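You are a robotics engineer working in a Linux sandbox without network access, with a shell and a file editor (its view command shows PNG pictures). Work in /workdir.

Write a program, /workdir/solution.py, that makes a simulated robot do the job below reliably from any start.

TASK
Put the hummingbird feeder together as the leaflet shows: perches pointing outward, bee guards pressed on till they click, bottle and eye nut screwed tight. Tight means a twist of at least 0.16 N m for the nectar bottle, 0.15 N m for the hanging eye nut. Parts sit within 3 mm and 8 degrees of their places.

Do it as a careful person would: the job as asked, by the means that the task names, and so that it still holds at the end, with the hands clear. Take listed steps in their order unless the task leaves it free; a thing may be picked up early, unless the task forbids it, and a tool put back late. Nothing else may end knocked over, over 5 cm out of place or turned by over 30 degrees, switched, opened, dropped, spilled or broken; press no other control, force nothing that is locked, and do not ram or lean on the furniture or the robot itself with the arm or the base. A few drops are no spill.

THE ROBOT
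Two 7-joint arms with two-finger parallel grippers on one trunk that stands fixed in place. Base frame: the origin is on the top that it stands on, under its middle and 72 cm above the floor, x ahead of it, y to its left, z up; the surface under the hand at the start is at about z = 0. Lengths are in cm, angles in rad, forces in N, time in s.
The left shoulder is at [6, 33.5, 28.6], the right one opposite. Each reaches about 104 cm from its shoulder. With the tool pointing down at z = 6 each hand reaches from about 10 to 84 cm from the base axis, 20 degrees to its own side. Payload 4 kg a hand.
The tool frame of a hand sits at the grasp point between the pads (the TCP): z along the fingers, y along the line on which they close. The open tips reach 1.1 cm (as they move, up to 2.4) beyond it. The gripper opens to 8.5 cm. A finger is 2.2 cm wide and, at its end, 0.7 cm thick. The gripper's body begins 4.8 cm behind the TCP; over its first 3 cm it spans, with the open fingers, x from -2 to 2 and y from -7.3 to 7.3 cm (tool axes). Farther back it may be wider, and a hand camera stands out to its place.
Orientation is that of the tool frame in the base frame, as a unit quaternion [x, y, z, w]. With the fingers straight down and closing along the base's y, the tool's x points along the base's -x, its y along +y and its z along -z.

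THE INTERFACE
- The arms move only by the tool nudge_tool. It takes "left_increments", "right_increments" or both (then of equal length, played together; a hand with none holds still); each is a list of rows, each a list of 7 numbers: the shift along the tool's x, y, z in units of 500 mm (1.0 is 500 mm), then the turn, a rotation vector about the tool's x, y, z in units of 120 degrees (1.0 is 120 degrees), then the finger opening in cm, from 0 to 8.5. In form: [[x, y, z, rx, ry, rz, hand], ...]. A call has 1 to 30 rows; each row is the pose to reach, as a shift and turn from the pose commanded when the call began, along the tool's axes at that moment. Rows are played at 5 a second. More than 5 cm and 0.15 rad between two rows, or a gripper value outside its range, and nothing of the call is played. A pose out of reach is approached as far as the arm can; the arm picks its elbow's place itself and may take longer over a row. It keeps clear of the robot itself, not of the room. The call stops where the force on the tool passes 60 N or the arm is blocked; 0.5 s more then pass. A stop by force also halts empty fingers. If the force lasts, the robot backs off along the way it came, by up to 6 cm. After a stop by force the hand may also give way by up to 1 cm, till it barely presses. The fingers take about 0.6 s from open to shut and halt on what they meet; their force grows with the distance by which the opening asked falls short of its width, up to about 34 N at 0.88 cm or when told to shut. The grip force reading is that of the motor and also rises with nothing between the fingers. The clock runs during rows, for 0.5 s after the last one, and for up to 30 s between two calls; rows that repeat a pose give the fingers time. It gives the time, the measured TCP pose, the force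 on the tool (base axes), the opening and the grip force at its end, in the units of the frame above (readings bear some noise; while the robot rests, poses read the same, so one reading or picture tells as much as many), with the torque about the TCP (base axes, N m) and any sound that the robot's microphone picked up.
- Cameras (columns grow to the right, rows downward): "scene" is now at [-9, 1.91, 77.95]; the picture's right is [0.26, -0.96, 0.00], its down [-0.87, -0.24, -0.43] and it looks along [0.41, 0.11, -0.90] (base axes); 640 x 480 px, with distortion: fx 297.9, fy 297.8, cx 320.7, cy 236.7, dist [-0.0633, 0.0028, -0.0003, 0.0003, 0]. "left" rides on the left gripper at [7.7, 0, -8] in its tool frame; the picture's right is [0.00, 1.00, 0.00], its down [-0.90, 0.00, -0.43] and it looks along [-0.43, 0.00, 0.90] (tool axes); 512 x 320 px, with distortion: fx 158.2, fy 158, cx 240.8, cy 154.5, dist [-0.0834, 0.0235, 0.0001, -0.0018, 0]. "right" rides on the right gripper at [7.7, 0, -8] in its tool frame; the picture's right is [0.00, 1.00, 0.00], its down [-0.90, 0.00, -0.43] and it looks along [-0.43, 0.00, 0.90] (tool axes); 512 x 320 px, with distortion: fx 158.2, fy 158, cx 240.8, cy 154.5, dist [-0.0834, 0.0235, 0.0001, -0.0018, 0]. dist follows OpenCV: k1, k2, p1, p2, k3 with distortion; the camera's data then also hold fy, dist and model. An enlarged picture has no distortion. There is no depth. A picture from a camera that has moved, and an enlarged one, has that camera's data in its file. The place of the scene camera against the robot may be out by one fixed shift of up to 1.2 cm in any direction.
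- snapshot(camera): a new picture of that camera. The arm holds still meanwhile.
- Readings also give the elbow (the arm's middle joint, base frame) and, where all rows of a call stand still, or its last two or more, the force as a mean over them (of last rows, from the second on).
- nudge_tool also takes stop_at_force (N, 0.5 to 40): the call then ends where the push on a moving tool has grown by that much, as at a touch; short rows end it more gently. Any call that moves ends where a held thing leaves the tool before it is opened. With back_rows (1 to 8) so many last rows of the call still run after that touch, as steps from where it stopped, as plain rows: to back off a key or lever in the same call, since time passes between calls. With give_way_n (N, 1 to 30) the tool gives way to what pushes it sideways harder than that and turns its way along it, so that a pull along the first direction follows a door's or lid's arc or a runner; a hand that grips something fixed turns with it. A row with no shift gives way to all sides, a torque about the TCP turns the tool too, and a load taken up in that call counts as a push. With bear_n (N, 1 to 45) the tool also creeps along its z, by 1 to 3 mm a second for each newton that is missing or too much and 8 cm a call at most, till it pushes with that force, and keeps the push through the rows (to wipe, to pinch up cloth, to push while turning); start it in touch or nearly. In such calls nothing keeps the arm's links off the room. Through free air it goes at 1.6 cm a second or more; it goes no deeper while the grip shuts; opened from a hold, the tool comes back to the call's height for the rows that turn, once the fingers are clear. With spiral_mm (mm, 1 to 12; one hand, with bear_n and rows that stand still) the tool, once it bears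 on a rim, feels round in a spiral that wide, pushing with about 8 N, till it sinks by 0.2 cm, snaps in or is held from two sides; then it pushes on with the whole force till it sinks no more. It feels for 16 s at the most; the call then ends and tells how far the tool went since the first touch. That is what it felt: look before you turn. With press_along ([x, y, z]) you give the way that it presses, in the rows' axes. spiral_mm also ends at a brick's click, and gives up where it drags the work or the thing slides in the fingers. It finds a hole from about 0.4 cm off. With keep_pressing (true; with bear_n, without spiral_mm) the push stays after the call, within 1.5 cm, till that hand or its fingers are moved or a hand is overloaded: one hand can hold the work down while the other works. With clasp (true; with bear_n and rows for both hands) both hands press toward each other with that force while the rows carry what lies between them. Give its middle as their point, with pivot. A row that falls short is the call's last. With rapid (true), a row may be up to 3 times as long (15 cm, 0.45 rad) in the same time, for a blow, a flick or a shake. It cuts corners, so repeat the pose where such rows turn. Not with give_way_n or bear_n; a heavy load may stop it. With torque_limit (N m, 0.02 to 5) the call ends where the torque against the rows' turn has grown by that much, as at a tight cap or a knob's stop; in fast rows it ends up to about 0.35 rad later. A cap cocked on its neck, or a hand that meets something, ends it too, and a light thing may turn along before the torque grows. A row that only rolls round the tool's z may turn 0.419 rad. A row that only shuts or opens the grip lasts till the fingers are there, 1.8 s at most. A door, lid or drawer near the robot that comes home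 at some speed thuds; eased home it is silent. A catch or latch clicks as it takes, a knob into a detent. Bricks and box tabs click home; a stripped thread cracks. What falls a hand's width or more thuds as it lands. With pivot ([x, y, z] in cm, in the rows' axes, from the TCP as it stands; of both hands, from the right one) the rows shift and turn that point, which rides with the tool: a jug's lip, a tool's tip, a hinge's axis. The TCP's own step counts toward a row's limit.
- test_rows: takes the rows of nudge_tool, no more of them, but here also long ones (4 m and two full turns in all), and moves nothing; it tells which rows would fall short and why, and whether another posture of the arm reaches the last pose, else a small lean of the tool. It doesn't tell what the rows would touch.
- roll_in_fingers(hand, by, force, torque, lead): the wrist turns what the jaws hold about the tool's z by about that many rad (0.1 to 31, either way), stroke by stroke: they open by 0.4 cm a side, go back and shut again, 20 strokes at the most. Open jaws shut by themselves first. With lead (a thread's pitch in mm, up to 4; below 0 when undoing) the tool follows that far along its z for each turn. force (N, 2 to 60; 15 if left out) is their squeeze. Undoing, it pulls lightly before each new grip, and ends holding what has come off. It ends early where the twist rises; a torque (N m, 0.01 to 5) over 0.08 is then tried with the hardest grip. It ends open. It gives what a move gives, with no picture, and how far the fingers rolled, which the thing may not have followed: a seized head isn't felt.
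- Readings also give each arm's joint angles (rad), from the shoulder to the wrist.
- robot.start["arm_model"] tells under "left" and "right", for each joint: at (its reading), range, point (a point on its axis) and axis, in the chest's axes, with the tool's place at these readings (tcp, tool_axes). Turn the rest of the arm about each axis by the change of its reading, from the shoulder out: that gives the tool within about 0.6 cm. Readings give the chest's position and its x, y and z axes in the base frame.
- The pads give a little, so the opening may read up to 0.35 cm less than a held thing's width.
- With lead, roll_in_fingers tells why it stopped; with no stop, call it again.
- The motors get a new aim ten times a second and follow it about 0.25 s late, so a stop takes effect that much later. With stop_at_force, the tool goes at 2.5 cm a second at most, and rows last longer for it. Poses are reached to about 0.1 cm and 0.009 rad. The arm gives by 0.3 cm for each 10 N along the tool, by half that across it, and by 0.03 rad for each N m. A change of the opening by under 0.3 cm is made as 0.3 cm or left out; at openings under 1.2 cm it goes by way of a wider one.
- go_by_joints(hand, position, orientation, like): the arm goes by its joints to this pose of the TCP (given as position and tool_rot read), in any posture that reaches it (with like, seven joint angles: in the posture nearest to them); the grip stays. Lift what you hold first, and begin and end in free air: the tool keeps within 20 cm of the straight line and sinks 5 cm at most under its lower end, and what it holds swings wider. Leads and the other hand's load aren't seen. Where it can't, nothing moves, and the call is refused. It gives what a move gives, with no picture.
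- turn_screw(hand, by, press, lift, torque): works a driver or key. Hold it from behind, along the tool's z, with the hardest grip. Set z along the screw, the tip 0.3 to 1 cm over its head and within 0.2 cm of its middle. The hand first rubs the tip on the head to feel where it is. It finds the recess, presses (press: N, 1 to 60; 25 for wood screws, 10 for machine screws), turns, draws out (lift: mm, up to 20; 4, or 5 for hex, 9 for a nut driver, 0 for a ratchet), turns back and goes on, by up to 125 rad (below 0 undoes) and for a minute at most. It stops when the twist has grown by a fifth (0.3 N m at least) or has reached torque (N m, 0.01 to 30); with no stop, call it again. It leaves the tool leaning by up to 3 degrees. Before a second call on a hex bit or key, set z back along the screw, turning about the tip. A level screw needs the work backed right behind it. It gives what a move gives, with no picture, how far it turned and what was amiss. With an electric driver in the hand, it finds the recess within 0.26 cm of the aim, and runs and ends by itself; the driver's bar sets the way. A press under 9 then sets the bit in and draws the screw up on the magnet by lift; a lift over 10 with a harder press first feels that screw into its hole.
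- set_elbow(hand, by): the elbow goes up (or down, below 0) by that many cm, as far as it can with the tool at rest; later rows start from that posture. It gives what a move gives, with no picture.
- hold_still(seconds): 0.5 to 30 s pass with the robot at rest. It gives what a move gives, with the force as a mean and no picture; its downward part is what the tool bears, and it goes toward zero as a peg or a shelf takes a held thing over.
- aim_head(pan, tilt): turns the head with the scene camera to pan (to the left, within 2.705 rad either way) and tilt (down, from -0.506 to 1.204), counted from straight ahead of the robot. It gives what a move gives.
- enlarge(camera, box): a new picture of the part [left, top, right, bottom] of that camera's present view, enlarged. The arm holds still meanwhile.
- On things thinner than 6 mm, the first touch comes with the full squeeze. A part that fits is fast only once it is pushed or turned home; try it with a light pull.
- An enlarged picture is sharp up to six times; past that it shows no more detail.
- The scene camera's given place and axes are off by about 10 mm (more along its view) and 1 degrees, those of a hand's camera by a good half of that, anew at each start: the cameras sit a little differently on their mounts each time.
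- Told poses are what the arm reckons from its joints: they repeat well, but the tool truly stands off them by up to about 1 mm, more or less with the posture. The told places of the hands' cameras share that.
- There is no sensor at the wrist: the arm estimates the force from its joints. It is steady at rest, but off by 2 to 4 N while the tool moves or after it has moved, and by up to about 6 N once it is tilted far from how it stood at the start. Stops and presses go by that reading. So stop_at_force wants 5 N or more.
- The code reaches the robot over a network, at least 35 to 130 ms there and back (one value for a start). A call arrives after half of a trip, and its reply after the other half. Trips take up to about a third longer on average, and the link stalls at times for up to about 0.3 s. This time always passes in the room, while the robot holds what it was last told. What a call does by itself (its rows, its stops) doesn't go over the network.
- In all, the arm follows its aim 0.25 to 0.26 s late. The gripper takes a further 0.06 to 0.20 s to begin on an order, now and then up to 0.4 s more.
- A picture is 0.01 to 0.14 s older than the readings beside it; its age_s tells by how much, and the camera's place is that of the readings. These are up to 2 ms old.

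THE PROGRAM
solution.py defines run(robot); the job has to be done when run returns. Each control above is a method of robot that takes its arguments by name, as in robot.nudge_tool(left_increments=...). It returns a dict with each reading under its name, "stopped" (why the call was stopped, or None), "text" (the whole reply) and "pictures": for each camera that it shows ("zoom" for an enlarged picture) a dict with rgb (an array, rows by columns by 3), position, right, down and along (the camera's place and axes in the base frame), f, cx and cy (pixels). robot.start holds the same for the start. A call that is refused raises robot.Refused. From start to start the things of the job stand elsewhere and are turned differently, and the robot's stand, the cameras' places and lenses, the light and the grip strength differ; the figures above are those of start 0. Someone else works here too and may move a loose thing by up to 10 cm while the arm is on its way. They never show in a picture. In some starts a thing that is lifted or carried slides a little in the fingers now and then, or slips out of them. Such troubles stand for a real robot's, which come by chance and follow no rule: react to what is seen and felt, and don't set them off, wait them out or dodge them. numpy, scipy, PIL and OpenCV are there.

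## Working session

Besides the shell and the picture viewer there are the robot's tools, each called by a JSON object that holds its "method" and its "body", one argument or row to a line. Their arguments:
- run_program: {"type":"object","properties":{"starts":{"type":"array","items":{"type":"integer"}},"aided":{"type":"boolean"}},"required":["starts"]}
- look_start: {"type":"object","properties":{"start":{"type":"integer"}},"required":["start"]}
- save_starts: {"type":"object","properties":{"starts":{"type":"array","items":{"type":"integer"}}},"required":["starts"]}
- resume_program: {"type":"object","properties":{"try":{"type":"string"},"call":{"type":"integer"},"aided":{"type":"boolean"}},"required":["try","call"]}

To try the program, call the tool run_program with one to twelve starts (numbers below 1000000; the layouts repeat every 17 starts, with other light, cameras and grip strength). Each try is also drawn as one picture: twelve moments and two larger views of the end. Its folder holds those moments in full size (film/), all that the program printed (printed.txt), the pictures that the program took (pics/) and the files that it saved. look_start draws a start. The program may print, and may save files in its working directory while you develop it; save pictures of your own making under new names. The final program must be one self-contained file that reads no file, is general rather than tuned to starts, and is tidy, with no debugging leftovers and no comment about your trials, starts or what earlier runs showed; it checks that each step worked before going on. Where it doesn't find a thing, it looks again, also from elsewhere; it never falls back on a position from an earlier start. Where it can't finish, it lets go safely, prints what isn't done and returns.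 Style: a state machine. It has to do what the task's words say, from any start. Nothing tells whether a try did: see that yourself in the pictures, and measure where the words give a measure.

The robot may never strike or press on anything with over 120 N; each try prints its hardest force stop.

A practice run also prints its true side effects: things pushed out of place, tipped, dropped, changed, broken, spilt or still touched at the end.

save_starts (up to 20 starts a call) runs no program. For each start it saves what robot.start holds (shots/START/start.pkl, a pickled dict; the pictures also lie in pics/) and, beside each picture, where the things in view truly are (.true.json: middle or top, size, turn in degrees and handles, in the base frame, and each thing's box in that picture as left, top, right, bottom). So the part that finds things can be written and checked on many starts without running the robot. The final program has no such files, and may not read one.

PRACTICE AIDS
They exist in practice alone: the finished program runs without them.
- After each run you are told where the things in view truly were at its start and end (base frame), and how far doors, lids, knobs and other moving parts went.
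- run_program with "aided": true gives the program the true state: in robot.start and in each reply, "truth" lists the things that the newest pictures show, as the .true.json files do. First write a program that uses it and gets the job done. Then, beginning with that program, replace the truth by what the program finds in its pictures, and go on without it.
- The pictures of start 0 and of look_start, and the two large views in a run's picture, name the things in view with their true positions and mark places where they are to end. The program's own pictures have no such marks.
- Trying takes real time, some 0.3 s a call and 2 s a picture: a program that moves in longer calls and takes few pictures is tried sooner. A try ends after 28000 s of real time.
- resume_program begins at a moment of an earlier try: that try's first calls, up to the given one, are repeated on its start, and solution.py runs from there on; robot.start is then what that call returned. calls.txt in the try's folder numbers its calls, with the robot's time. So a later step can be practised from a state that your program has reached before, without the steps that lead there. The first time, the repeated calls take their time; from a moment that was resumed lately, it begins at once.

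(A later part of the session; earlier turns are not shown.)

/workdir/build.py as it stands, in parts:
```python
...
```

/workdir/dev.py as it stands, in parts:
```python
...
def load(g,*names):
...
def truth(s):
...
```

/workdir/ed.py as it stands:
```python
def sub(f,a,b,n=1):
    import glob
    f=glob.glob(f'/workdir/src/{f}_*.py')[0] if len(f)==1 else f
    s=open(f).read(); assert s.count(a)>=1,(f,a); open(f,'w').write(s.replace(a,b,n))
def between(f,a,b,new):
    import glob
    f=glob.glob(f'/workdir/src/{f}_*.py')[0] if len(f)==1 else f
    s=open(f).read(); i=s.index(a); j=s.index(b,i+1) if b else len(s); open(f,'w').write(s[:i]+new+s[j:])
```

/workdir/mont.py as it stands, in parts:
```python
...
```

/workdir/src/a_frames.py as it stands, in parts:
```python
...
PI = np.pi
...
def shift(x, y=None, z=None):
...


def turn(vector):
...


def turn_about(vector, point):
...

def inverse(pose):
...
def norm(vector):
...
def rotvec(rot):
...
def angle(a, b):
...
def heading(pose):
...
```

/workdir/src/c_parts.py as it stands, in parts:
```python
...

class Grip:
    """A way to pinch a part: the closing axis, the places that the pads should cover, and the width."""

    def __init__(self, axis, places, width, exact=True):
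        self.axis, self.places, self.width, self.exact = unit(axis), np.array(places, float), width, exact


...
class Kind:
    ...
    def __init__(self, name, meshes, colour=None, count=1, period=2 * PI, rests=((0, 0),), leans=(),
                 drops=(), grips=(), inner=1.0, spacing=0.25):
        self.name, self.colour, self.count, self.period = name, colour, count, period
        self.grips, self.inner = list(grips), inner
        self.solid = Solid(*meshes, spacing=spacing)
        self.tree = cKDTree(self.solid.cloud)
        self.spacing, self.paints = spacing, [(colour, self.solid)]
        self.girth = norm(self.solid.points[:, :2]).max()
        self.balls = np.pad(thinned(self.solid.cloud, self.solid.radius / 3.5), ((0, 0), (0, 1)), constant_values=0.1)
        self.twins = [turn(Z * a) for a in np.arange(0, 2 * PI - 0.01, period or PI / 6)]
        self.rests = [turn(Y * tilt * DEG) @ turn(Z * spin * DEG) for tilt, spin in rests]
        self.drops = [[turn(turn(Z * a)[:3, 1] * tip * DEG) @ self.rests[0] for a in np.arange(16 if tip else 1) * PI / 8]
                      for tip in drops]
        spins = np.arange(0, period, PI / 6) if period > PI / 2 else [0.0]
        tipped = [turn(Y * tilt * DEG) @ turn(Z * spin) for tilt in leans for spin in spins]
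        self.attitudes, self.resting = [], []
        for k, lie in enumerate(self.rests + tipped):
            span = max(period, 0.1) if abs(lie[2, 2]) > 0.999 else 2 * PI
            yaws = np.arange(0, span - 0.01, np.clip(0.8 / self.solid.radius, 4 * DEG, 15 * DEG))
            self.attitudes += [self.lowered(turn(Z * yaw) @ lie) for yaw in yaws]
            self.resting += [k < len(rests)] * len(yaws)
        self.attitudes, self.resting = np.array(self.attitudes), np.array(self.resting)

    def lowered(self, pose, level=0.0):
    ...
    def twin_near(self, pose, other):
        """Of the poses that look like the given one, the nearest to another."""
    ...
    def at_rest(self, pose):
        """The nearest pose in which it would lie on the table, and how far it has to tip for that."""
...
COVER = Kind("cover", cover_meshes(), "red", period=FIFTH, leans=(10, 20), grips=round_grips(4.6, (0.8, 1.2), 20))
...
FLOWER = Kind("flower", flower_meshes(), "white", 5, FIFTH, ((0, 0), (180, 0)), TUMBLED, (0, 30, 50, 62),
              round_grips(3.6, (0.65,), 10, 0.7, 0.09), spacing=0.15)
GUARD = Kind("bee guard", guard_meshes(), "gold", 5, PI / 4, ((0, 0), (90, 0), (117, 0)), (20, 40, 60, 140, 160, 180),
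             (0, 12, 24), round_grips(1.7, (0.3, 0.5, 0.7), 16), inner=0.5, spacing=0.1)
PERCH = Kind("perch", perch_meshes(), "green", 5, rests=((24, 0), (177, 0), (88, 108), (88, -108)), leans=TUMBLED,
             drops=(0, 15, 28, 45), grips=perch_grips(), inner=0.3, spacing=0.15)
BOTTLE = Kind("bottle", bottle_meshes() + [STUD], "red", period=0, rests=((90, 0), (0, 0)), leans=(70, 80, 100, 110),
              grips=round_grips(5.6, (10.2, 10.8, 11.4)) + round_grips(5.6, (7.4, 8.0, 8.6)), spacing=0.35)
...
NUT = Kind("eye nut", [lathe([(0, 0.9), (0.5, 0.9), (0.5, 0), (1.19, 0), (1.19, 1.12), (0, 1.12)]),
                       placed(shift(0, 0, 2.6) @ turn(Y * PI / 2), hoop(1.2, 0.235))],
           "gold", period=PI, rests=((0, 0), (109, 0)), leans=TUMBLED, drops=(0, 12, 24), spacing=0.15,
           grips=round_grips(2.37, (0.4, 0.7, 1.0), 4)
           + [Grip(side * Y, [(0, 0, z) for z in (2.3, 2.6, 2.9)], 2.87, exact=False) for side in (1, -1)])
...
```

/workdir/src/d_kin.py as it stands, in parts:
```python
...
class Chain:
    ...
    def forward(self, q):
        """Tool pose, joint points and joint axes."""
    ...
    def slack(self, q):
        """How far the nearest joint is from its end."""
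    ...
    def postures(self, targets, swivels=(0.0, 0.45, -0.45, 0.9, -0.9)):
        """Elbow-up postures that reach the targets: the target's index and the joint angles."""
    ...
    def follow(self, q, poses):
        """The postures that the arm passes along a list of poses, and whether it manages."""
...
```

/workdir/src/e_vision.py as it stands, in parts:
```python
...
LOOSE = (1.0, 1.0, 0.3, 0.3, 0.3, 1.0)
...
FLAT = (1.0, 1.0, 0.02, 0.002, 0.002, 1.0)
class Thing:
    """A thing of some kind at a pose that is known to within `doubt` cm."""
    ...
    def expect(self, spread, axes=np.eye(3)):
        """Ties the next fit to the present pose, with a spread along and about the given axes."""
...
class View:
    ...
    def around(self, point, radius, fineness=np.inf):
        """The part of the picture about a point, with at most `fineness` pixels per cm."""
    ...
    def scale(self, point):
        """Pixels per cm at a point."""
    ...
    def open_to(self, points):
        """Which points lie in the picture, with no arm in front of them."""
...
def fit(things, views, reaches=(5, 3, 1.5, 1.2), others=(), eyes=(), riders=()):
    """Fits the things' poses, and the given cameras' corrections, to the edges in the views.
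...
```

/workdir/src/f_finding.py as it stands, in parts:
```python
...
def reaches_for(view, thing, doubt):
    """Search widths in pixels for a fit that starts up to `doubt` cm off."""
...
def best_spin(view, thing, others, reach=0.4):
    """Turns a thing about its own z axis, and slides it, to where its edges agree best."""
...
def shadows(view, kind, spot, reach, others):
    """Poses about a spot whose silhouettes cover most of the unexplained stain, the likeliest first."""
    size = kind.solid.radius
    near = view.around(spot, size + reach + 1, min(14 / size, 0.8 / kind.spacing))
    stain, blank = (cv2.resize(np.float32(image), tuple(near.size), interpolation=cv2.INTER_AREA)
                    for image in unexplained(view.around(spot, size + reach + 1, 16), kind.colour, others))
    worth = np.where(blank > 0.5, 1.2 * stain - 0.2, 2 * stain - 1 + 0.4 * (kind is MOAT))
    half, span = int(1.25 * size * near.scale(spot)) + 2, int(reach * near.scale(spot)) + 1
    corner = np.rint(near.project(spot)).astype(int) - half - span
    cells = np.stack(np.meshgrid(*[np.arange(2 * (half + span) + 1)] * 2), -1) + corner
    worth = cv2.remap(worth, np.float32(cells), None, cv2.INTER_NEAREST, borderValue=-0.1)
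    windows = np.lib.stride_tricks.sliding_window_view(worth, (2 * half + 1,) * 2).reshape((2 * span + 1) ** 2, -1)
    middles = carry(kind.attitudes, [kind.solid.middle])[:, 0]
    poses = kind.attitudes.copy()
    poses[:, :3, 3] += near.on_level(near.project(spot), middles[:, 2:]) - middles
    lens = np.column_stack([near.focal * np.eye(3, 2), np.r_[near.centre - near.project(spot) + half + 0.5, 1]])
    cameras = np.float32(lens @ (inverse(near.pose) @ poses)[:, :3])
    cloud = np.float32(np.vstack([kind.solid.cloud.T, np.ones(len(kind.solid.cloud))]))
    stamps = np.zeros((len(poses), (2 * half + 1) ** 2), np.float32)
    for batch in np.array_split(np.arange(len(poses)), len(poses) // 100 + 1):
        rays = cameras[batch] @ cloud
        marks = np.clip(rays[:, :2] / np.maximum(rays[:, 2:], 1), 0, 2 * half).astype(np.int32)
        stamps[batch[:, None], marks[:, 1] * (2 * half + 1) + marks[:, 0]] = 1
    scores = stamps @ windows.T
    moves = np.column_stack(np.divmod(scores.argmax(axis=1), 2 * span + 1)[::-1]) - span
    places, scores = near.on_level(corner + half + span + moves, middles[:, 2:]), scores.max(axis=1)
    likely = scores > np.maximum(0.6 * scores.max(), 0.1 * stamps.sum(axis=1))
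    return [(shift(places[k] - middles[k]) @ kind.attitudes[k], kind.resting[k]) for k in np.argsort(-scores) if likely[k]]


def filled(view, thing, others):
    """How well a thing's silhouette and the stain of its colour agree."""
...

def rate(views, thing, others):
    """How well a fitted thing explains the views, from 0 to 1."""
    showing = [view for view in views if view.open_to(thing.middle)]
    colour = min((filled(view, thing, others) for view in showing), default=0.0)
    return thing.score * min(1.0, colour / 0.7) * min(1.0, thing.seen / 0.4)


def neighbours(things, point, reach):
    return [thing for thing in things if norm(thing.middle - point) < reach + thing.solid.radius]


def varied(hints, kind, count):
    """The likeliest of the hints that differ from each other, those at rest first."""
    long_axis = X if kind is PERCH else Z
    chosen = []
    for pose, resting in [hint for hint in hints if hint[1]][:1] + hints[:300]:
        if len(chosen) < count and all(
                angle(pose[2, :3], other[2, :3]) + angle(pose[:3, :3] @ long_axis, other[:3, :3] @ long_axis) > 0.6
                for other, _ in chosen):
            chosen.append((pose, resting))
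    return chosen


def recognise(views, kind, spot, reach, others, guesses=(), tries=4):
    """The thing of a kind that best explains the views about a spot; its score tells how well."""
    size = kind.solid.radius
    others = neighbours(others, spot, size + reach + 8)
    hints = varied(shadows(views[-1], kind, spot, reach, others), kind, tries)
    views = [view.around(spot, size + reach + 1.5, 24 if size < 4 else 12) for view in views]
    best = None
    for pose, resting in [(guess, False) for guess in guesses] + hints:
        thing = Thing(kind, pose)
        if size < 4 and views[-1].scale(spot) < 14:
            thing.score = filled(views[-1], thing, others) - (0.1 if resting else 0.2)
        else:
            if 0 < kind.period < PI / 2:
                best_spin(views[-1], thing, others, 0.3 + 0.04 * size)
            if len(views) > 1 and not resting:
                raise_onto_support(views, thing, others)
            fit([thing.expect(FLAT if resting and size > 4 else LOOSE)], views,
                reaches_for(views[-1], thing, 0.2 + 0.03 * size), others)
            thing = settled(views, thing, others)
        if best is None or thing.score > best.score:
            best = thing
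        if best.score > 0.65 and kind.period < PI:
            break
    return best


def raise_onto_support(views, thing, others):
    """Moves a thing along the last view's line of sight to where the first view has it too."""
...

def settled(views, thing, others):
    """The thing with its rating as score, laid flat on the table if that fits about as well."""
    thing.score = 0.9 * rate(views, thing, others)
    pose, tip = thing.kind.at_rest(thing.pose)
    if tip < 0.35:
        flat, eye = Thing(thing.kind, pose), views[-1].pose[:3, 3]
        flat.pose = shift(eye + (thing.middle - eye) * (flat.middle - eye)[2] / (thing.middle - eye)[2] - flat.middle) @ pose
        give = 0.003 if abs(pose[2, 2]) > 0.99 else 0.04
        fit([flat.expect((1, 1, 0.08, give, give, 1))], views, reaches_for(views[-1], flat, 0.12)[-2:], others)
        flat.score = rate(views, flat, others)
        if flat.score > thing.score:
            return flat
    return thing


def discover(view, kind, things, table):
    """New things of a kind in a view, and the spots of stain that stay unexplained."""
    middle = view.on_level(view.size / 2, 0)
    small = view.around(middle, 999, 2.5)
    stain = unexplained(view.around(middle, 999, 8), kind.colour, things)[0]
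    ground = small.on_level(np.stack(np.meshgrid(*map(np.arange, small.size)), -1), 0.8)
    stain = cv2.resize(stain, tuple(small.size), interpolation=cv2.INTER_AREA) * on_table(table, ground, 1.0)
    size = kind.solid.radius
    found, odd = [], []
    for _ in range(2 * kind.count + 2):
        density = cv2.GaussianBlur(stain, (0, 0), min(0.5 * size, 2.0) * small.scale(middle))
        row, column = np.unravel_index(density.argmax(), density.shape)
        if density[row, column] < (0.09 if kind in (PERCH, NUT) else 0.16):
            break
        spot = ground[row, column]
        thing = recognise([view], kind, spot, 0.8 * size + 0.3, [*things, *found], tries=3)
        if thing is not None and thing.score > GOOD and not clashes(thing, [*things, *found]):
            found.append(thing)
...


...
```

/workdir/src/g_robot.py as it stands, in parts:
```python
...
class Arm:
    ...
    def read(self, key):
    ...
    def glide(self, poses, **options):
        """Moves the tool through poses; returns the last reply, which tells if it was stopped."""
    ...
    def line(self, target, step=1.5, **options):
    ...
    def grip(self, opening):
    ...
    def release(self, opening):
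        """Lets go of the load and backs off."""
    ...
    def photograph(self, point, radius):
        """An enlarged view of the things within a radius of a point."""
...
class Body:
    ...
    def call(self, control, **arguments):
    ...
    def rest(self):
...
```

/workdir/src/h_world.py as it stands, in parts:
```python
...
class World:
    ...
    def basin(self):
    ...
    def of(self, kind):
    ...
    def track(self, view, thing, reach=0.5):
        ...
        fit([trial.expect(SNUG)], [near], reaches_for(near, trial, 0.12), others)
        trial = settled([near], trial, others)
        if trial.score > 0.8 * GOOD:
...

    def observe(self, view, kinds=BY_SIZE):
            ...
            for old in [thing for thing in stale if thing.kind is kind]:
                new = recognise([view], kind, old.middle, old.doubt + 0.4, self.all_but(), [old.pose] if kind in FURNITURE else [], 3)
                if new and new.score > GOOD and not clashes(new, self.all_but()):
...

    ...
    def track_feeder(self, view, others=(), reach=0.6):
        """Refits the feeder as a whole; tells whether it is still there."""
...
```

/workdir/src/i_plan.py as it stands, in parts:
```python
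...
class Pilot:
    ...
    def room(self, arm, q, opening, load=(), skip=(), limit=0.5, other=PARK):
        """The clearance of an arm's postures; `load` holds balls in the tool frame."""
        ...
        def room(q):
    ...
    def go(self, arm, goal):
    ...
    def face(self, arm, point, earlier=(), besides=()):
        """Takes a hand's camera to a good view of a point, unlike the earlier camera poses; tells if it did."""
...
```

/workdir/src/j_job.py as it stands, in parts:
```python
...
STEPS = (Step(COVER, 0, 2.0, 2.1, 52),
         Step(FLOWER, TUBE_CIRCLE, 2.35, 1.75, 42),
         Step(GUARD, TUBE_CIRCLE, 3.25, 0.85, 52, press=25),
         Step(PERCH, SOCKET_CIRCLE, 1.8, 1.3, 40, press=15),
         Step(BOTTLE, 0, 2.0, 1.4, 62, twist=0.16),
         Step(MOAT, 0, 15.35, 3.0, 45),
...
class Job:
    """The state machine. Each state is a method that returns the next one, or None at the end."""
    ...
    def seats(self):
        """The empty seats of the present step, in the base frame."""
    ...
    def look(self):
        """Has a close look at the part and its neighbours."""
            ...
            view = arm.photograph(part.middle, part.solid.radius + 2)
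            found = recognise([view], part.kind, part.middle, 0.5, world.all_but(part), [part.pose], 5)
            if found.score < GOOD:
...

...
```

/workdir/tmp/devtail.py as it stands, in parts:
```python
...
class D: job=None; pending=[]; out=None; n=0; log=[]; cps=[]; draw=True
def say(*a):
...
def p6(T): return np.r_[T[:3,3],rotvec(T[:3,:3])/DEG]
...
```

```bash
cd /workdir && python - <<'E'
from dev import *
import collections
seen={}
for s in range(17):
    for t in truth(s):
        seen.setdefault(t['name'],[]).append((s,t))
for n,ts in seen.items():
    print(n,collections.Counter((t['tilt'],t['centre'][2]) for s,t in ts).most_common(14))
E
grep -v 'None$' runs/010_start40/log.txt | cut -c1-170 | sed -n 1,75p
```

```text
feeder basin [((0, 2.0), 17)]
basin cover [((0, 0.7), 17)]
feeder flower [((0, 0.5), 83)]
feeder perch [((23, 0.7), 60), ((16, 0.8), 3), ((29, 0.9), 2), ((172, 1.1), 2), ((90, 1.3), 2), ((4, 1.2), 1), ((26, 1.1), 1), ((41, 1.3), 1), ((91, 1.8), 1), ((68, 1.1), 1), ((65, 1.6), 1), ((7, 1.5), 1), ((23, 1.9), 1), ((90, 1.8), 1)]
ant moat [((0, 1.1), 17)]
bee guard [((0, 0.8), 57)]
[0] #0 t=0 cpu=2 survey 
[1] #12 t=9 cpu=15 calibrate 
[2] #50 t=121 cpu=45 take_stock 
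[3] #50 t=121 cpu=54 choose 
[4] #50 t=121 cpu=54 look cover [37.43 55.62 -0.08] tilt 0 s 0.72
[5] #52 t=134 cpu=56 make_plan cover [37.68 55.7  -0.02] tilt 0 s 0.88
[6] #52 t=134 cpu=56 look flower [29.88 56.6   2.03] tilt 100 s 0.61
[7] #54 t=137 cpu=59 choose 
[8] #54 t=137 cpu=59 look cover [37.67 55.66 -0.05] tilt 0 s 0.89
[9] #56 t=146 cpu=60 make_plan cover [37.7  55.69 -0.04] tilt 0 s 0.90
   transfer left seat 0 0 5.11 lean 0>0 w 4.6 open 6.4 6.4 to [28.22 19.21  2.02] tilt 0
[10] #56 t=146 cpu=65 pick 
   60 track True [-0.01 -0.04  0.01 -0.01  0.03  0.12] z -0.04 s 0.80
[11] #64 t=164 cpu=66 carry 
   67 measure_load None [-0.06 -0.07 -0.03 -0.4   0.14  0.14] s 0.83 w 4.38 y 0.03
[12] #67 t=168 cpu=67 insert 
   68 track_feeder True [ 0.22 -0.06 -0.01  0.05  0.    0.87] z 0.01 s [0.79]
   71 nudge_tool stopped in row 18 (left hand): the force on the tool changed by as much as was asked; the commanded pose now l 
[13] #73 t=180 cpu=67 verify 
   75 track_feeder True [-0.12  0.11  0.04 -0.02  0.19 -0.11] z 0.05 s [0.64 0.75]
[14] #75 t=181 cpu=67 choose 
[15] #75 t=181 cpu=67 look flower [28.22 27.99 -0.  ] tilt 0 s 0.74
[16] #80 t=192 cpu=74 choose 
[17] #80 t=192 cpu=74 look flower [13.6  26.89  0.9 ] tilt 180 s 0.80
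[18] #83 t=201 cpu=77 make_plan flower [14.47 26.59  0.04] tilt 0 s 0.88
   transfer right seat 0 0 2.18 lean 10>10 w 3.6 open 5.4 5.4 to [31.15 23.02  2.39] tilt 0
[19] #83 t=201 cpu=80 pick 
   87 track True [ 0.05 -0.01 -0.    0.    0.04  0.13] z 0.04 s 0.90
[20] #91 t=218 cpu=80 carry 
   94 measure_load None [ 0.17  0.02 -0.02 -0.31 -0.31  0.95] s 0.80 w 3.33 y 0.11
[21] #94 t=222 cpu=81 insert 
   95 track_feeder True [-0.25  0.03 -0.07  0.03 -0.04 -0.58] z -0.02 s [0.68 0.78]
[22] #100 t=231 cpu=82 verify 
   102 track_feeder True [-0.15  0.11  0.05 -0.05 -0.12  0.64] z 0.03 s [0.7  0.63]
[23] #102 t=232 cpu=82 choose 
[24] #102 t=232 cpu=82 look flower [ 49.42 -13.86   0.9 ] tilt 180 s 0.81
[25] #105 t=237 cpu=84 make_plan flower [ 48.54 -13.94   1.12] tilt 180 s 0.71
[26] #105 t=237 cpu=84 choose 
[27] #105 t=237 cpu=84 look flower [ 28.75 -33.71   0.  ] tilt 0 s 0.81
[28] #108 t=242 cpu=86 make_plan flower [ 28.29 -33.93   1.16] tilt 180 s 0.68
[29] #108 t=242 cpu=86 choose 
[30] #108 t=242 cpu=86 look flower [ 15.04 -19.44   0.94] tilt 40 s 0.49
[31] #112 t=253 cpu=90 choose 
[32] #112 t=253 cpu=90 look flower [ 23.26 -23.99   0.72] tilt 170 s 0.69
[33] #115 t=258 cpu=93 make_plan flower [ 23.25 -23.78   0.02] tilt 0 s 0.80
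   transfer left seat 0 0 0.22 lean 0>0 w 3.6 open 5.4 5.4 to [32.38 17.88  2.37] tilt 0
[34] #115 t=258 cpu=93 pick 
   119 track True [-0.01 -0.03  0.05  0.07 -0.05 -0.06] z 0.07 s 0.88
[35] #123 t=274 cpu=94 carry 
   126 measure_load None [-0.09  0.15  0.04  0.24 -0.47  0.64] s 0.71 w 3.33 y 0.06
[36] #126 t=281 cpu=94 insert 
   127 track_feeder True [ 0.31  0.    0.1   0.12 -0.08  0.74] z 0.13 s [0.72 0.56]
[37] #132 t=291 cpu=95 verify 
   134 track_feeder True [-0.    0.05  0.    0.1  -0.07  0.2 ] z 0.13 s [0.67 0.56]
[38] #134 t=292 cpu=95 choose 
[39] #134 t=292 cpu=95 look bee guard [32.16  7.2   1.15] tilt 117 s 0.71
[40] #137 t=294 cpu=99 make_plan bee guard [31.97  6.8   0.04] tilt 0 s 0.78
   transfer left seat 0 0 3.03 lean 0>0 w 1.7 open 3.5 3.5 to [32.7  18.    3.38] tilt 0
[41] #137 t=294 cpu=102 pick 
   141 track True [-0.1   0.04  0.14 -0.01  0.06  0.04] z 0.18 s 0.83
[42] #145 t=311 cpu=102 carry 
   148 measure_load None [ 0.05  0.1  -0.11 -0.45 -4.12 -0.33] s 0.83 w 1.68 y 0.04
[43] #148 t=314 cpu=103 insert 
   149 track_feeder True [ 0.01 -0.    0.    0.08 -0.04 -0.07] z 0.13 s [0.72 0.55]
   152 nudge_tool stopped in row 9 (left hand): the force on the tool changed by as much as was asked; the commanded pose now li 
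    press dz 0.41 F [-1.3 -1.1 -0.9] w 1.68
    press dz 0.39 F [-1.9 -0.4  2.9] w 1.68
    press dz 0.36 F [-2.3 -0.2  5.4] w 1.68
    press dz 0.34 F [-2.8  0.1  8.5] w 1.68
   156 nudge_tool  {'heard': 'snap'}
    press dz 0.26 F [-2.6 -0.1  9.7] w 1.68
    press dz 0.26 F [-2.9  0.2 13.7] w 1.68
    press dz 0.17 F [-4.   2.3 15.4] w 1.68
    press dz 0.07 F [-3.9  1.8 16.9] w 1.68
    press dz -0.06 F [-3.9  2.5 18.1] w 1.68
```

```bash
cd /workdir && python - <<'E'
from ed import *
sub('c','''        self.attitudes, self.resting = [], []
''','''        self.attitudes, self.ranks = [], []
''')
sub('c','''            self.resting += [k < len(rests)] * len(yaws)
        self.attitudes, self.resting = np.array(self.attitudes), np.array(self.resting)
''','''            self.ranks += [USUAL if k == 0 else RESTING if k < len(rests) else LEANING] * len(yaws)
        self.attitudes = np.array(self.attitudes)
''')
sub('c','''class Grip:''','''USUAL, RESTING, LEANING = range(3)


class Grip:''')
sub('f','''kind.attitudes[k], kind.resting[k]) for k''','''kind.attitudes[k], kind.ranks[k]) for k''')
between('f','def varied(','def settled(','''def varied(hints, kind, count):
    """The likeliest of the hints that differ from each other, beginning with the ways of lying at rest."""
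    long_axis = X if kind.period > PI else Z
    firsts = [hint for rank in (USUAL, RESTING) for hint in [hint for hint in hints if hint[1] == rank][:1]]
    chosen = []
    for pose, rank in firsts + hints[:300]:
        if len(chosen) < count and all(
                angle(pose[2, :3], other[2, :3]) + angle(pose[:3, :3] @ long_axis, other[:3, :3] @ long_axis) > 0.6
                for other, _ in chosen):
            chosen.append((pose, rank))
    return chosen


def recognise(view, kind, spot, reach, others, guesses=(), tries=4):
    """The thing of a kind that best explains a view about a spot; its score tells how well."""
    size = kind.solid.radius
    others = neighbours(others, spot, size + reach + 8)
    hints = varied(shadows(view, kind, spot, reach, others), kind, tries)
    view = view.around(spot, size + reach + 1.5, 24 if size < 4 else 12)
    best = None
    for pose, rank in hints[:1] + [(guess, LEANING) for guess in guesses] + hints[1:]:
        thing = Thing(kind, pose)
        if size < 4 and view.scale(spot) < 14:
            thing.score = filled(view, thing, others) - (0.07, 0.18, 0.24)[rank]
        else:
            if 0 < kind.period < PI / 2:
                best_spin(view, thing, others, 0.3 + 0.04 * size)
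            fit([thing.expect(FLAT if rank != LEANING and size > 4 else LOOSE)], [view],
                reaches_for(view, thing, 0.2 + 0.03 * size), others)
            thing = settled(view, thing, others)
            thing.score *= 0.92 if kind.period < PI / 2 and kind is not BOTTLE and thing.pose[2, 2] < 0.9 else 1.0
        if best is None or thing.score > best.score:
            best = thing
        if best.score > 0.65 and kind.period < PI:
            break
    return best


''')
between('f','def settled(','def discover(','''def settled(view, thing, others):
    """The thing with its rating as score, laid flat on the table if that fits about as well."""
    thing.score = 0.9 * rate(view, thing, others)
    pose, tip = thing.kind.at_rest(thing.pose)
    if tip < 0.35:
        flat, eye = Thing(thing.kind, pose), view.pose[:3, 3]
        flat.pose = shift(eye + (thing.middle - eye) * (flat.middle - eye)[2] / (thing.middle - eye)[2] - flat.middle) @ pose
        give = 0.003 if abs(pose[2, 2]) > 0.99 else 0.04
        fit([flat.expect((1, 1, 0.08, give, give, 1))], [view], reaches_for(view, flat, 0.12)[-2:], others)
        flat.score = rate(view, flat, others)
        if flat.score > thing.score:
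            return flat
    return thing


''')
between('f','def rate(','def neighbours(','''def rate(view, thing, others):
    """How well a fitted thing explains a view, from 0 to 1."""
    colour = filled(view, thing, others) if view.open_to(thing.middle) else 0.0
    return thing.score * min(1.0, colour / 0.7) * min(1.0, thing.seen / 0.4)


''')
sub('f','recognise([view], kind','recognise(view, kind')
sub('h','recognise([view], kind','recognise(view, kind')
sub('h','settled([near], trial','settled(near, trial')
sub('j','recognise([view], part','recognise(view, part')
E
cat > tmp/x2.py <<'E'
def setup(job):
    job.todo=[(st,se) for st in (STEPS[0],*STEPS[4:]) for se in st.seats]
    D.variant=int(abs(job.body.pan)*1e4+abs(job.body.reading['left_position'][0])*100)%2
    say('variant',D.variant)
_ts=Job.take_stock
def take_stock(self):
    _ts(self); return self.multi
Job.take_stock=take_stock
def multi(self):
    w=self.world
    for kind in (PERCH,GUARD,NUT,FLOWER):
        c=[t for t in w.of(kind) if t.score>0.55]
        if not c: continue
        self.part=part=min(c,key=lambda t:norm(t.middle-[45,0,0])+30*(1-t.score))
        if self.look()!=self.make_plan: continue
        arm=[a for a in self.body.arms if not a.parked][0]; early=[arm.pose@arm.mount]
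        say('MULTI',kind.name,D.n,arm.name,p6(part.pose))
        for k in range(3):
            if not self.pilot.face(arm,part.middle,early,[part]): break
            self.body.rest(); v=arm.photograph(part.middle,part.solid.radius+1); early.append(v.pose); say('MULTI',kind.name,D.n)
    return self.choose
Job.multi=multi
def rd(arm,tag):
    say('    ',D.n,tag,'p',arm.pose[:3,3],'q7',arm.q[6],'F',arm.read('contact_force'),'T',np.array2string(arm.read('ft_torque'),precision=3),'w',arm.read('grip_width'))
def free_turn(self,arm,q,axis,most,sign=-1):
    tool=arm.chain.forward(q)[0]
    poses=[turn_about(Z*sign*a,axis)@tool for a in np.arange(0.1,most+0.01,0.1)]
    k=0
    for p in poses:
        path,ok=arm.chain.follow(q,[p]); q=path[-1]
        if not ok or arm.chain.slack(q)<0.15 or self.pilot.room(arm,q[None],arm.width+1,skip=[self.part],limit=1,other=arm.other.q)[0]<0.1: break
        k+=1
    return 0.1*k
def stroke(self,arm,axis,most,bear,limit):
    done=0
    while done<most-0.05:
        a=min(0.8,most-done); n=int(np.ceil(a/0.1)) if abs(arm.pose[2,2])<0.99 else int(np.ceil(a/0.2))
        p0=arm.pose
        r=arm.glide([turn_about(-Z*a*(k+1)/n,axis)@p0 for k in range(n)],bear_n=bear,press_along=(-p0[2,:3]).tolist(),torque_limit=limit)
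        done+=-rotvec(arm.pose[:3,:3]@p0[:3,:3].T)[2]; rd(arm,f'turned {done:.2f}')
        if r['stopped']: say(r['text'][:600]); return True
    return False
_ins=Job.insert
def insert(self):
    part, plan, arm, step = self.part, self.plan, self.plan.arm, self.step
    middle = (plan.end[:3, 3] + self.world.basin.middle) / 2 if step.kind in (COVER,BOTTLE) else plan.end[:3,3]-[0,0,5]
    if not self.world.track_feeder(arm.photograph(middle, 11.5), [part]): say('NO FEEDER')
    seat = part.kind.twin_near(self.seats()[0], plan.end)
    tool = seat @ inverse(arm.hold)
    arm.line(shift(Z * (step.entry + 2.5)) @ tool)
    arm.line(shift(Z * (step.entry + 0.8)) @ tool, 1.0)
    self.body.rest(); arm.photograph(seat[:3,3]+Z*step.entry,4)
    arm.line(shift(Z * -0.6) @ tool, 0.15, stop_at_force=8)
    say('   short',arm.pose[2, 3] - tool[2, 3]); rd(arm,'down')
    self.body.rest(); arm.photograph(seat[:3,3]+Z*1,4)
    if step.twist:
        axis=(arm.pose@arm.hold)[:3,3]
        most=free_turn(self,arm,arm.q,axis,PI); say('   free',most)
        if D.variant or step.kind is NUT: stroke(self,arm,axis,most,8,0.25)
        say('   short',arm.pose[2, 3] - tool[2, 3])
    arm.release(plan.place.opening)
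    self.body.rest(); arm.photograph(part.middle,part.solid.radius+3)
    if step.twist: return self.screw
    part.pose=seat
    return self.verify
Job.insert=insert
def screw(self):
    part,arm,w=self.part,self.plan.arm,self.world
    bottle=part.kind is BOTTLE
    h,width=(12.2,5.6) if bottle else (2.7,2.37)
    base=shift(part.pose[:3,3])@turn(Z*heading(part.pose))
    if bottle: base=shift(*w.basin.pose[:2,3],part.pose[2,3])
    tools=[base@shift(0,0,h)@turn(Z*(a+PI/2))@turn(X*PI) for a in (np.arange(12)*PI/6 if bottle else (0,PI))]
    idx,q=arm.chain.postures([t@shift(0,0,-7) for t in tools],(0.,))
    spans=[free_turn(self,arm,x,base[:3,3],5.) for x in q]; say('   spans',np.array(spans),q[:,6])
    k=int(np.argmax(np.array(spans)-0.5*np.abs(q[:,4]))); w.things.append(part)
    arm.grip(width+1.8); self.pilot.go(arm,q[k]); w.things.remove(part)
    self.body.rest(); arm.photograph(w.basin.middle,11)
    arm.line(tools[idx[k]],0.5,stop_at_force=9); rd(arm,'at top')
    axis=base[:3,3]; span=spans[k] if bottle else PI
    if D.variant==0:
        for n in range(3):
            r=self.body.call('roll_in_fingers',hand=arm.name,by=12.0,force=30,torque=0.22,lead=3.0 if bottle else 1.5)
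            say(r['text'][:900]); rd(arm,'rolled'); arm.photograph(w.basin.middle,11)
            if 'twist' in r['text'] and 'rose' in r['text'] or r['stopped']: break
    else:
        for n in range(7):
            arm.grip(width-1.1); rd(arm,'shut'); q0=arm.pose
            tight=stroke(self,arm,axis,span,12,0.22)
            if tight:
                self.body.rest(); rd(arm,'rest')
                for m in range(4):
                    if abs(arm.read('ft_torque')[2])>0.27: break
                    p0=arm.pose; arm.glide([turn_about(-Z*0.04,axis)@p0]*2,bear_n=15); rd(arm,'more')
            arm.grip(width+1.0); rd(arm,'open'); arm.photograph(w.basin.middle,11)
            if tight: break
            p0=arm.pose; arm.glide([turn_about(Z*span*(j+1)/14,axis)@p0 for j in range(14)])
    arm.grip(width+1.8); arm.line(arm.pose@shift(0,0,-8))
    part.pose=w.basin.pose@self.step.seats[0]
    return self.verify
Job.screw=screw
E
python build.py tmp/x2.py && python - <<'E'
import pickle
for s in range(17):
    st=pickle.load(open(f'/workdir/shots/{s}/start.pkl','rb'))
    print(s,st['head pan, tilt'],st['left_position'],int(abs(st['head pan, tilt'][0])*1e4+abs(st['left_position'][0])*100)%2)
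E
```

```text
2347 lines
0 [0.265, 1.131] [42.1, 18.51, 27.39] 0
1 [0.136, 1.138] [44.16, 12.91, 32.68] 0
2 [0.38, 1.131] [50.09, 21.12, 29.27] 1
3 [0.096, 1.047] [45.07, 30.41, 32.03] 1
4 [0.255, 1.04] [41.55, 19.75, 29.36] 1
5 [-0.506, 1.124] [53.95, -6.38, 31.99] 1
6 [0.251, 1.141] [45.46, 29.8, 29.48] 0
7 [0.529, 1.189] [36.94, 50.76, 33.37] 0
8 [0.051, 1.038] [52.49, 40.05, 26.94] 1
9 [0.412, 1.059] [47.02, 41.48, 33.35] 0
10 [-0.387, 1.086] [37.26, -5.27, 33.96] 0
11 [0.278, 1.08] [42.41, 17.8, 25.83] 1
12 [-0.047, 1.065] [39.53, 23.5, 34.06] 1
13 [0.051, 0.99] [44.7, 10.85, 25.91] 0
14 [-0.246, 1.201] [54.17, -3.99, 30.2] 1
15 [0.182, 1.201] [45.22, 8.21, 30.89] 0
16 [0.108, 1.03] [43.38, 15.22, 25.54] 0
```

{"method": "run_program", "body": {
  "starts": [0,2,4,6]
}}

```text
start 0: the program ran to its end; ended at 328 s after 132 calls; force stops 0; side effects: none; picture: runs/011_start0/film.png
truly, at the start (base frame, cm): feeder basin middle [28.5, 16.4, 2.0], turned -90.0 degrees; basin cover middle [40.5, 36.0, 0.7], turned 55.0 degrees; feeder flower middle [22.9, -20.4, 0.5], turned 104.0 degrees; feeder perch middle [27.3, 65.2, 0.7], turned -171.0 degrees; feeder flower middle [28.4, -3.7, 0.5], turned 117.0 degrees; feeder perch middle [25.6, 31.6, 1.2], turned 154.0 degrees; feeder flower middle [27.9, 2.9, 0.5], turned -122.0 degrees; feeder perch middle [40.7, 50.5, 0.7], turned -23.0 degrees; feeder flower middle [18.6, -12.7, 0.5], turned -122.0 degrees; feeder perch middle [31.9, 40.6, 0.7], turned -117.0 degrees; feeder flower middle [48.1, -24.6, 0.5], turned 75.0 degrees; feeder perch middle [14.0, 32.9, 0.7], turned 151.0 degrees; ant moat middle [43.2, 9.5, 1.1], turned 62.0 degrees; bee guard middle [13.0, 20.1, 0.8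], turned -147.0 degrees; bee guard middle [7.2, -12.5, 0.8], turned 1.0 degrees; bee guard middle [15.5, 12.9, 0.8], turned 177.0 degrees
truly, at the end (base frame, cm): feeder basin middle [28.5, 16.1, 2.0], turned -90.0 degrees; basin cover middle [28.5, 16.8, 2.7], turned 54.0 degrees; feeder flower middle [22.9, -20.4, 0.5], turned 104.0 degrees; feeder perch middle [27.3, 65.2, 0.7], turned -171.0 degrees; feeder flower middle [28.4, -3.7, 0.5], turned 117.0 degrees; feeder perch middle [25.6, 31.6, 1.2], turned 154.0 degrees; feeder flower middle [27.9, 2.9, 0.5], turned -122.0 degrees; feeder perch middle [40.7, 50.5, 0.7], turned -23.0 degrees; feeder flower middle [18.6, -12.7, 0.5], turned -122.0 degrees; feeder perch middle [31.9, 40.6, 0.7], turned -117.0 degrees; feeder flower middle [48.1, -24.6, 0.5], turned 75.0 degrees; feeder perch middle [14.0, 32.9, 0.7], turned 151.0 degrees; ant moat middle [43.2, 9.5, 1.1], turned 62.0 degrees; bee guard middle [13.0, 20.1, 0.8], turned -147.0 degrees; bee guard middle [7.2, -12.5, 0.8], turned 1.0 degrees; bee guard middle [15.5, 12.9, 0.8], turned 177.0 degrees
Trouble: the bottle slipped out
Not done: bottle, ant moat, eye nut

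start 2: the program ran to its end; ended at 309 s after 132 calls; force stops 0; side effects: feeder perch2 is still touched; picture: runs/011_start2/film.png
truly, at the start (base frame, cm): feeder basin middle [36.6, 19.7, 2.0], turned -82.0 degrees; basin cover middle [36.2, 49.1, 0.7], turned 73.0 degrees; feeder flower middle [16.6, 25.8, 0.5], turned -23.0 degrees; feeder perch middle [39.9, 54.1, 0.8], turned -142.0 degrees; feeder flower middle [42.7, -10.3, 0.5], turned 84.0 degrees; feeder perch middle [13.1, 17.6, 0.7], turned -169.0 degrees; feeder flower middle [18.1, 0.4, 0.5], turned 148.0 degrees; feeder perch middle [32.1, 44.0, 1.1], turned -46.0 degrees; feeder flower middle [48.4, -16.8, 0.5], turned 31.0 degrees; feeder perch middle [30.5, 37.2, 0.7], turned 79.0 degrees; feeder flower middle [24.2, -22.9, 0.5], turned 149.0 degrees; ant moat middle [16.2, -20.1, 1.1], turned 7.0 degrees; bee guard middle [12.9, 4.8, 0.8], turned 82.0 degrees; bee guard middle [24.2, 0.4, 0.8], turned 9.0 degrees; bee guard middle [38.8, 7.7, 0.8], turned 37.0 degrees; bee guard middle [21.7, 14.7, 0.8], turned -57.0 degrees
truly, at the end (base frame, cm): feeder basin middle [36.6, 19.7, 2.0], turned -82.0 degrees; basin cover middle [36.2, 49.1, 0.7], turned 73.0 degrees; feeder flower middle [16.6, 25.8, 0.5], turned -23.0 degrees; feeder perch middle [56.1, -2.8, 0.7], turned -135.0 degrees; feeder flower middle [42.7, -10.3, 0.5], turned 84.0 degrees; feeder perch middle [13.1, 17.6, 0.7], turned -169.0 degrees; feeder flower middle [18.1, 0.4, 0.5], turned 148.0 degrees; feeder perch middle [67.2, 25.0, 35.1], turned -63.0 degrees; feeder flower middle [48.4, -16.8, 0.5], turned 31.0 degrees; feeder perch middle [30.5, 37.2, 0.7], turned 79.0 degrees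; feeder flower middle [24.2, -22.9, 0.5], turned 149.0 degrees; ant moat middle [16.2, -20.1, 1.1], turned 7.0 degrees; bee guard middle [12.9, 4.8, 0.8], turned 82.0 degrees; bee guard middle [24.2, 0.4, 0.8], turned 9.0 degrees; bee guard middle [38.8, 7.7, 0.8], turned 37.0 degrees; bee guard middle [21.7, 14.7, 0.8], turned -57.0 degrees
Trouble: the left arm finds no way to its goal
Not done: cover, bottle, ant moat, eye nut

start 4: the program ran to its end; ended at 388 s after 174 calls; force stops 0; side effects: feeder bottle is still touched; picture: runs/011_start4/film.png
truly, at the start (base frame, cm): feeder basin middle [53.3, -5.6, 2.0], turned 11.0 degrees; basin cover middle [85.9, -6.9, 0.7], turned 85.0 degrees; feeder flower middle [40.8, 17.4, 0.5], turned 4.0 degrees; feeder perch middle [80.9, 16.8, 1.1], turned 15.0 degrees; feeder flower middle [46.8, 10.5, 0.5], turned -44.0 degrees; feeder perch middle [83.7, -1.0, 0.8], turned -112.0 degrees; feeder flower middle [24.7, 29.6, 0.5], turned 171.0 degrees; feeder perch middle [48.9, 21.0, 0.7], turned 65.0 degrees; feeder flower middle [33.9, 6.7, 0.5], turned 3.0 degrees; feeder perch middle [83.3, 20.9, 0.7], turned -19.0 degrees; feeder flower middle [17.0, 22.5, 0.5], turned -117.0 degrees; feeder perch middle [99.2, 7.5, 0.7], turned 11.0 degrees; ant moat middle [26.0, 19.5, 1.1], turned 17.0 degrees; bee guard middle [16.5, -9.0, 0.8], turned -145.0 degrees; bee guard middle [3.7, 13.6, 0.8], turned -48.0 degrees; bee guard middle [54.1, 11.8, 0.8], turned 98.0 degrees
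truly, at the end (base frame, cm): feeder basin middle [53.3, -5.6, 2.0], turned 11.0 degrees; basin cover middle [52.5, -5.9, 4.7], turned 84.0 degrees; feeder flower middle [40.8, 17.4, 0.5], turned 4.0 degrees; feeder perch middle [80.9, 16.8, 1.1], turned 15.0 degrees; feeder flower middle [46.8, 10.5, 0.5], turned -44.0 degrees; feeder perch middle [31.9, -11.9, 0.7], turned -90.0 degrees; feeder flower middle [24.7, 29.6, 0.5], turned 171.0 degrees; feeder perch middle [48.9, 21.0, 0.7], turned 65.0 degrees; feeder flower middle [33.9, 6.7, 0.5], turned 3.0 degrees; feeder perch middle [83.3, 20.9, 0.7], turned -19.0 degrees; feeder flower middle [17.0, 22.5, 0.5], turned -117.0 degrees; feeder perch middle [99.2, 7.5, 0.7], turned 11.0 degrees; ant moat middle [26.0, 19.5, 1.1], turned 17.0 degrees; bee guard middle [16.5, -9.0, 0.8], turned -145.0 degrees; bee guard middle [3.7, 13.6, 0.8], turned -48.0 degrees; bee guard middle [54.1, 11.8, 0.8], turned 98.0 degrees
Trouble: the right arm finds no way to its goal
Not done: bottle, ant moat, eye nut

start 6: the program ran to its end; ended at 651 s after 250 calls; force stops 0; side effects: none; picture: runs/011_start6/film.png
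truly, at the start (base frame, cm): feeder basin middle [28.4, 18.5, 2.0], turned -91.0 degrees; basin cover middle [37.7, 55.6, 0.7], turned 90.0 degrees; feeder flower middle [23.2, -24.0, 0.5], turned -67.0 degrees; feeder perch middle [29.3, 37.4, 1.1], turned 71.0 degrees; feeder flower middle [14.5, 26.5, 0.5], turned -160.0 degrees; feeder perch middle [17.3, 14.9, 0.7], turned -23.0 degrees; feeder flower middle [36.3, 1.7, 0.5], turned -164.0 degrees; feeder flower middle [28.4, -34.0, 0.5], turned 162.0 degrees; feeder perch middle [36.9, 40.0, 0.7], turned 123.0 degrees; feeder flower middle [48.8, -14.2, 0.5], turned -73.0 degrees; feeder perch middle [21.2, 51.0, 1.6], turned -40.0 degrees; ant moat middle [42.4, 18.4, 1.1], turned -145.0 degrees; bee guard middle [30.9, 29.5, 0.8], turned 167.0 degrees; bee guard middle [31.8, 6.7, 0.8], turned 170.0 degrees; bee guard middle [16.6, -19.7, 0.8], turned -48.0 degrees; bee guard middle [21.8, -3.9, 0.8], turned -163.0 degrees
truly, at the end (base frame, cm): feeder basin middle [28.3, 19.7, 2.0], turned -170.0 degrees; basin cover middle [29.0, 19.8, 2.7], turned -26.0 degrees; feeder flower middle [23.2, -24.0, 0.5], turned -67.0 degrees; feeder perch middle [29.3, 37.4, 1.1], turned 71.0 degrees; feeder flower middle [14.5, 26.5, 0.5], turned -160.0 degrees; feeder perch middle [17.3, 14.9, 0.7], turned -23.0 degrees; feeder flower middle [36.3, 1.7, 0.5], turned -164.0 degrees; feeder perch middle [13.4, 62.7, 0.7], turned 129.0 degrees; feeder flower middle [28.4, -34.0, 0.5], turned 162.0 degrees; feeder perch middle [36.9, 40.0, 0.7], turned 123.0 degrees; feeder flower middle [48.8, -14.2, 0.5], turned -73.0 degrees; feeder perch middle [21.2, 51.0, 1.6], turned -40.0 degrees; ant moat middle [28.9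, 19.9, 16.5], turned -139.0 degrees; bee guard middle [31.2, 29.6, 0.8], turned 173.0 degrees; bee guard middle [31.8, 6.7, 0.8], turned 170.0 degrees; bee guard middle [16.6, -19.7, 0.8], turned -48.0 degrees
Trouble: the grip on the eye nut is not as planned
Not done: eye nut
```

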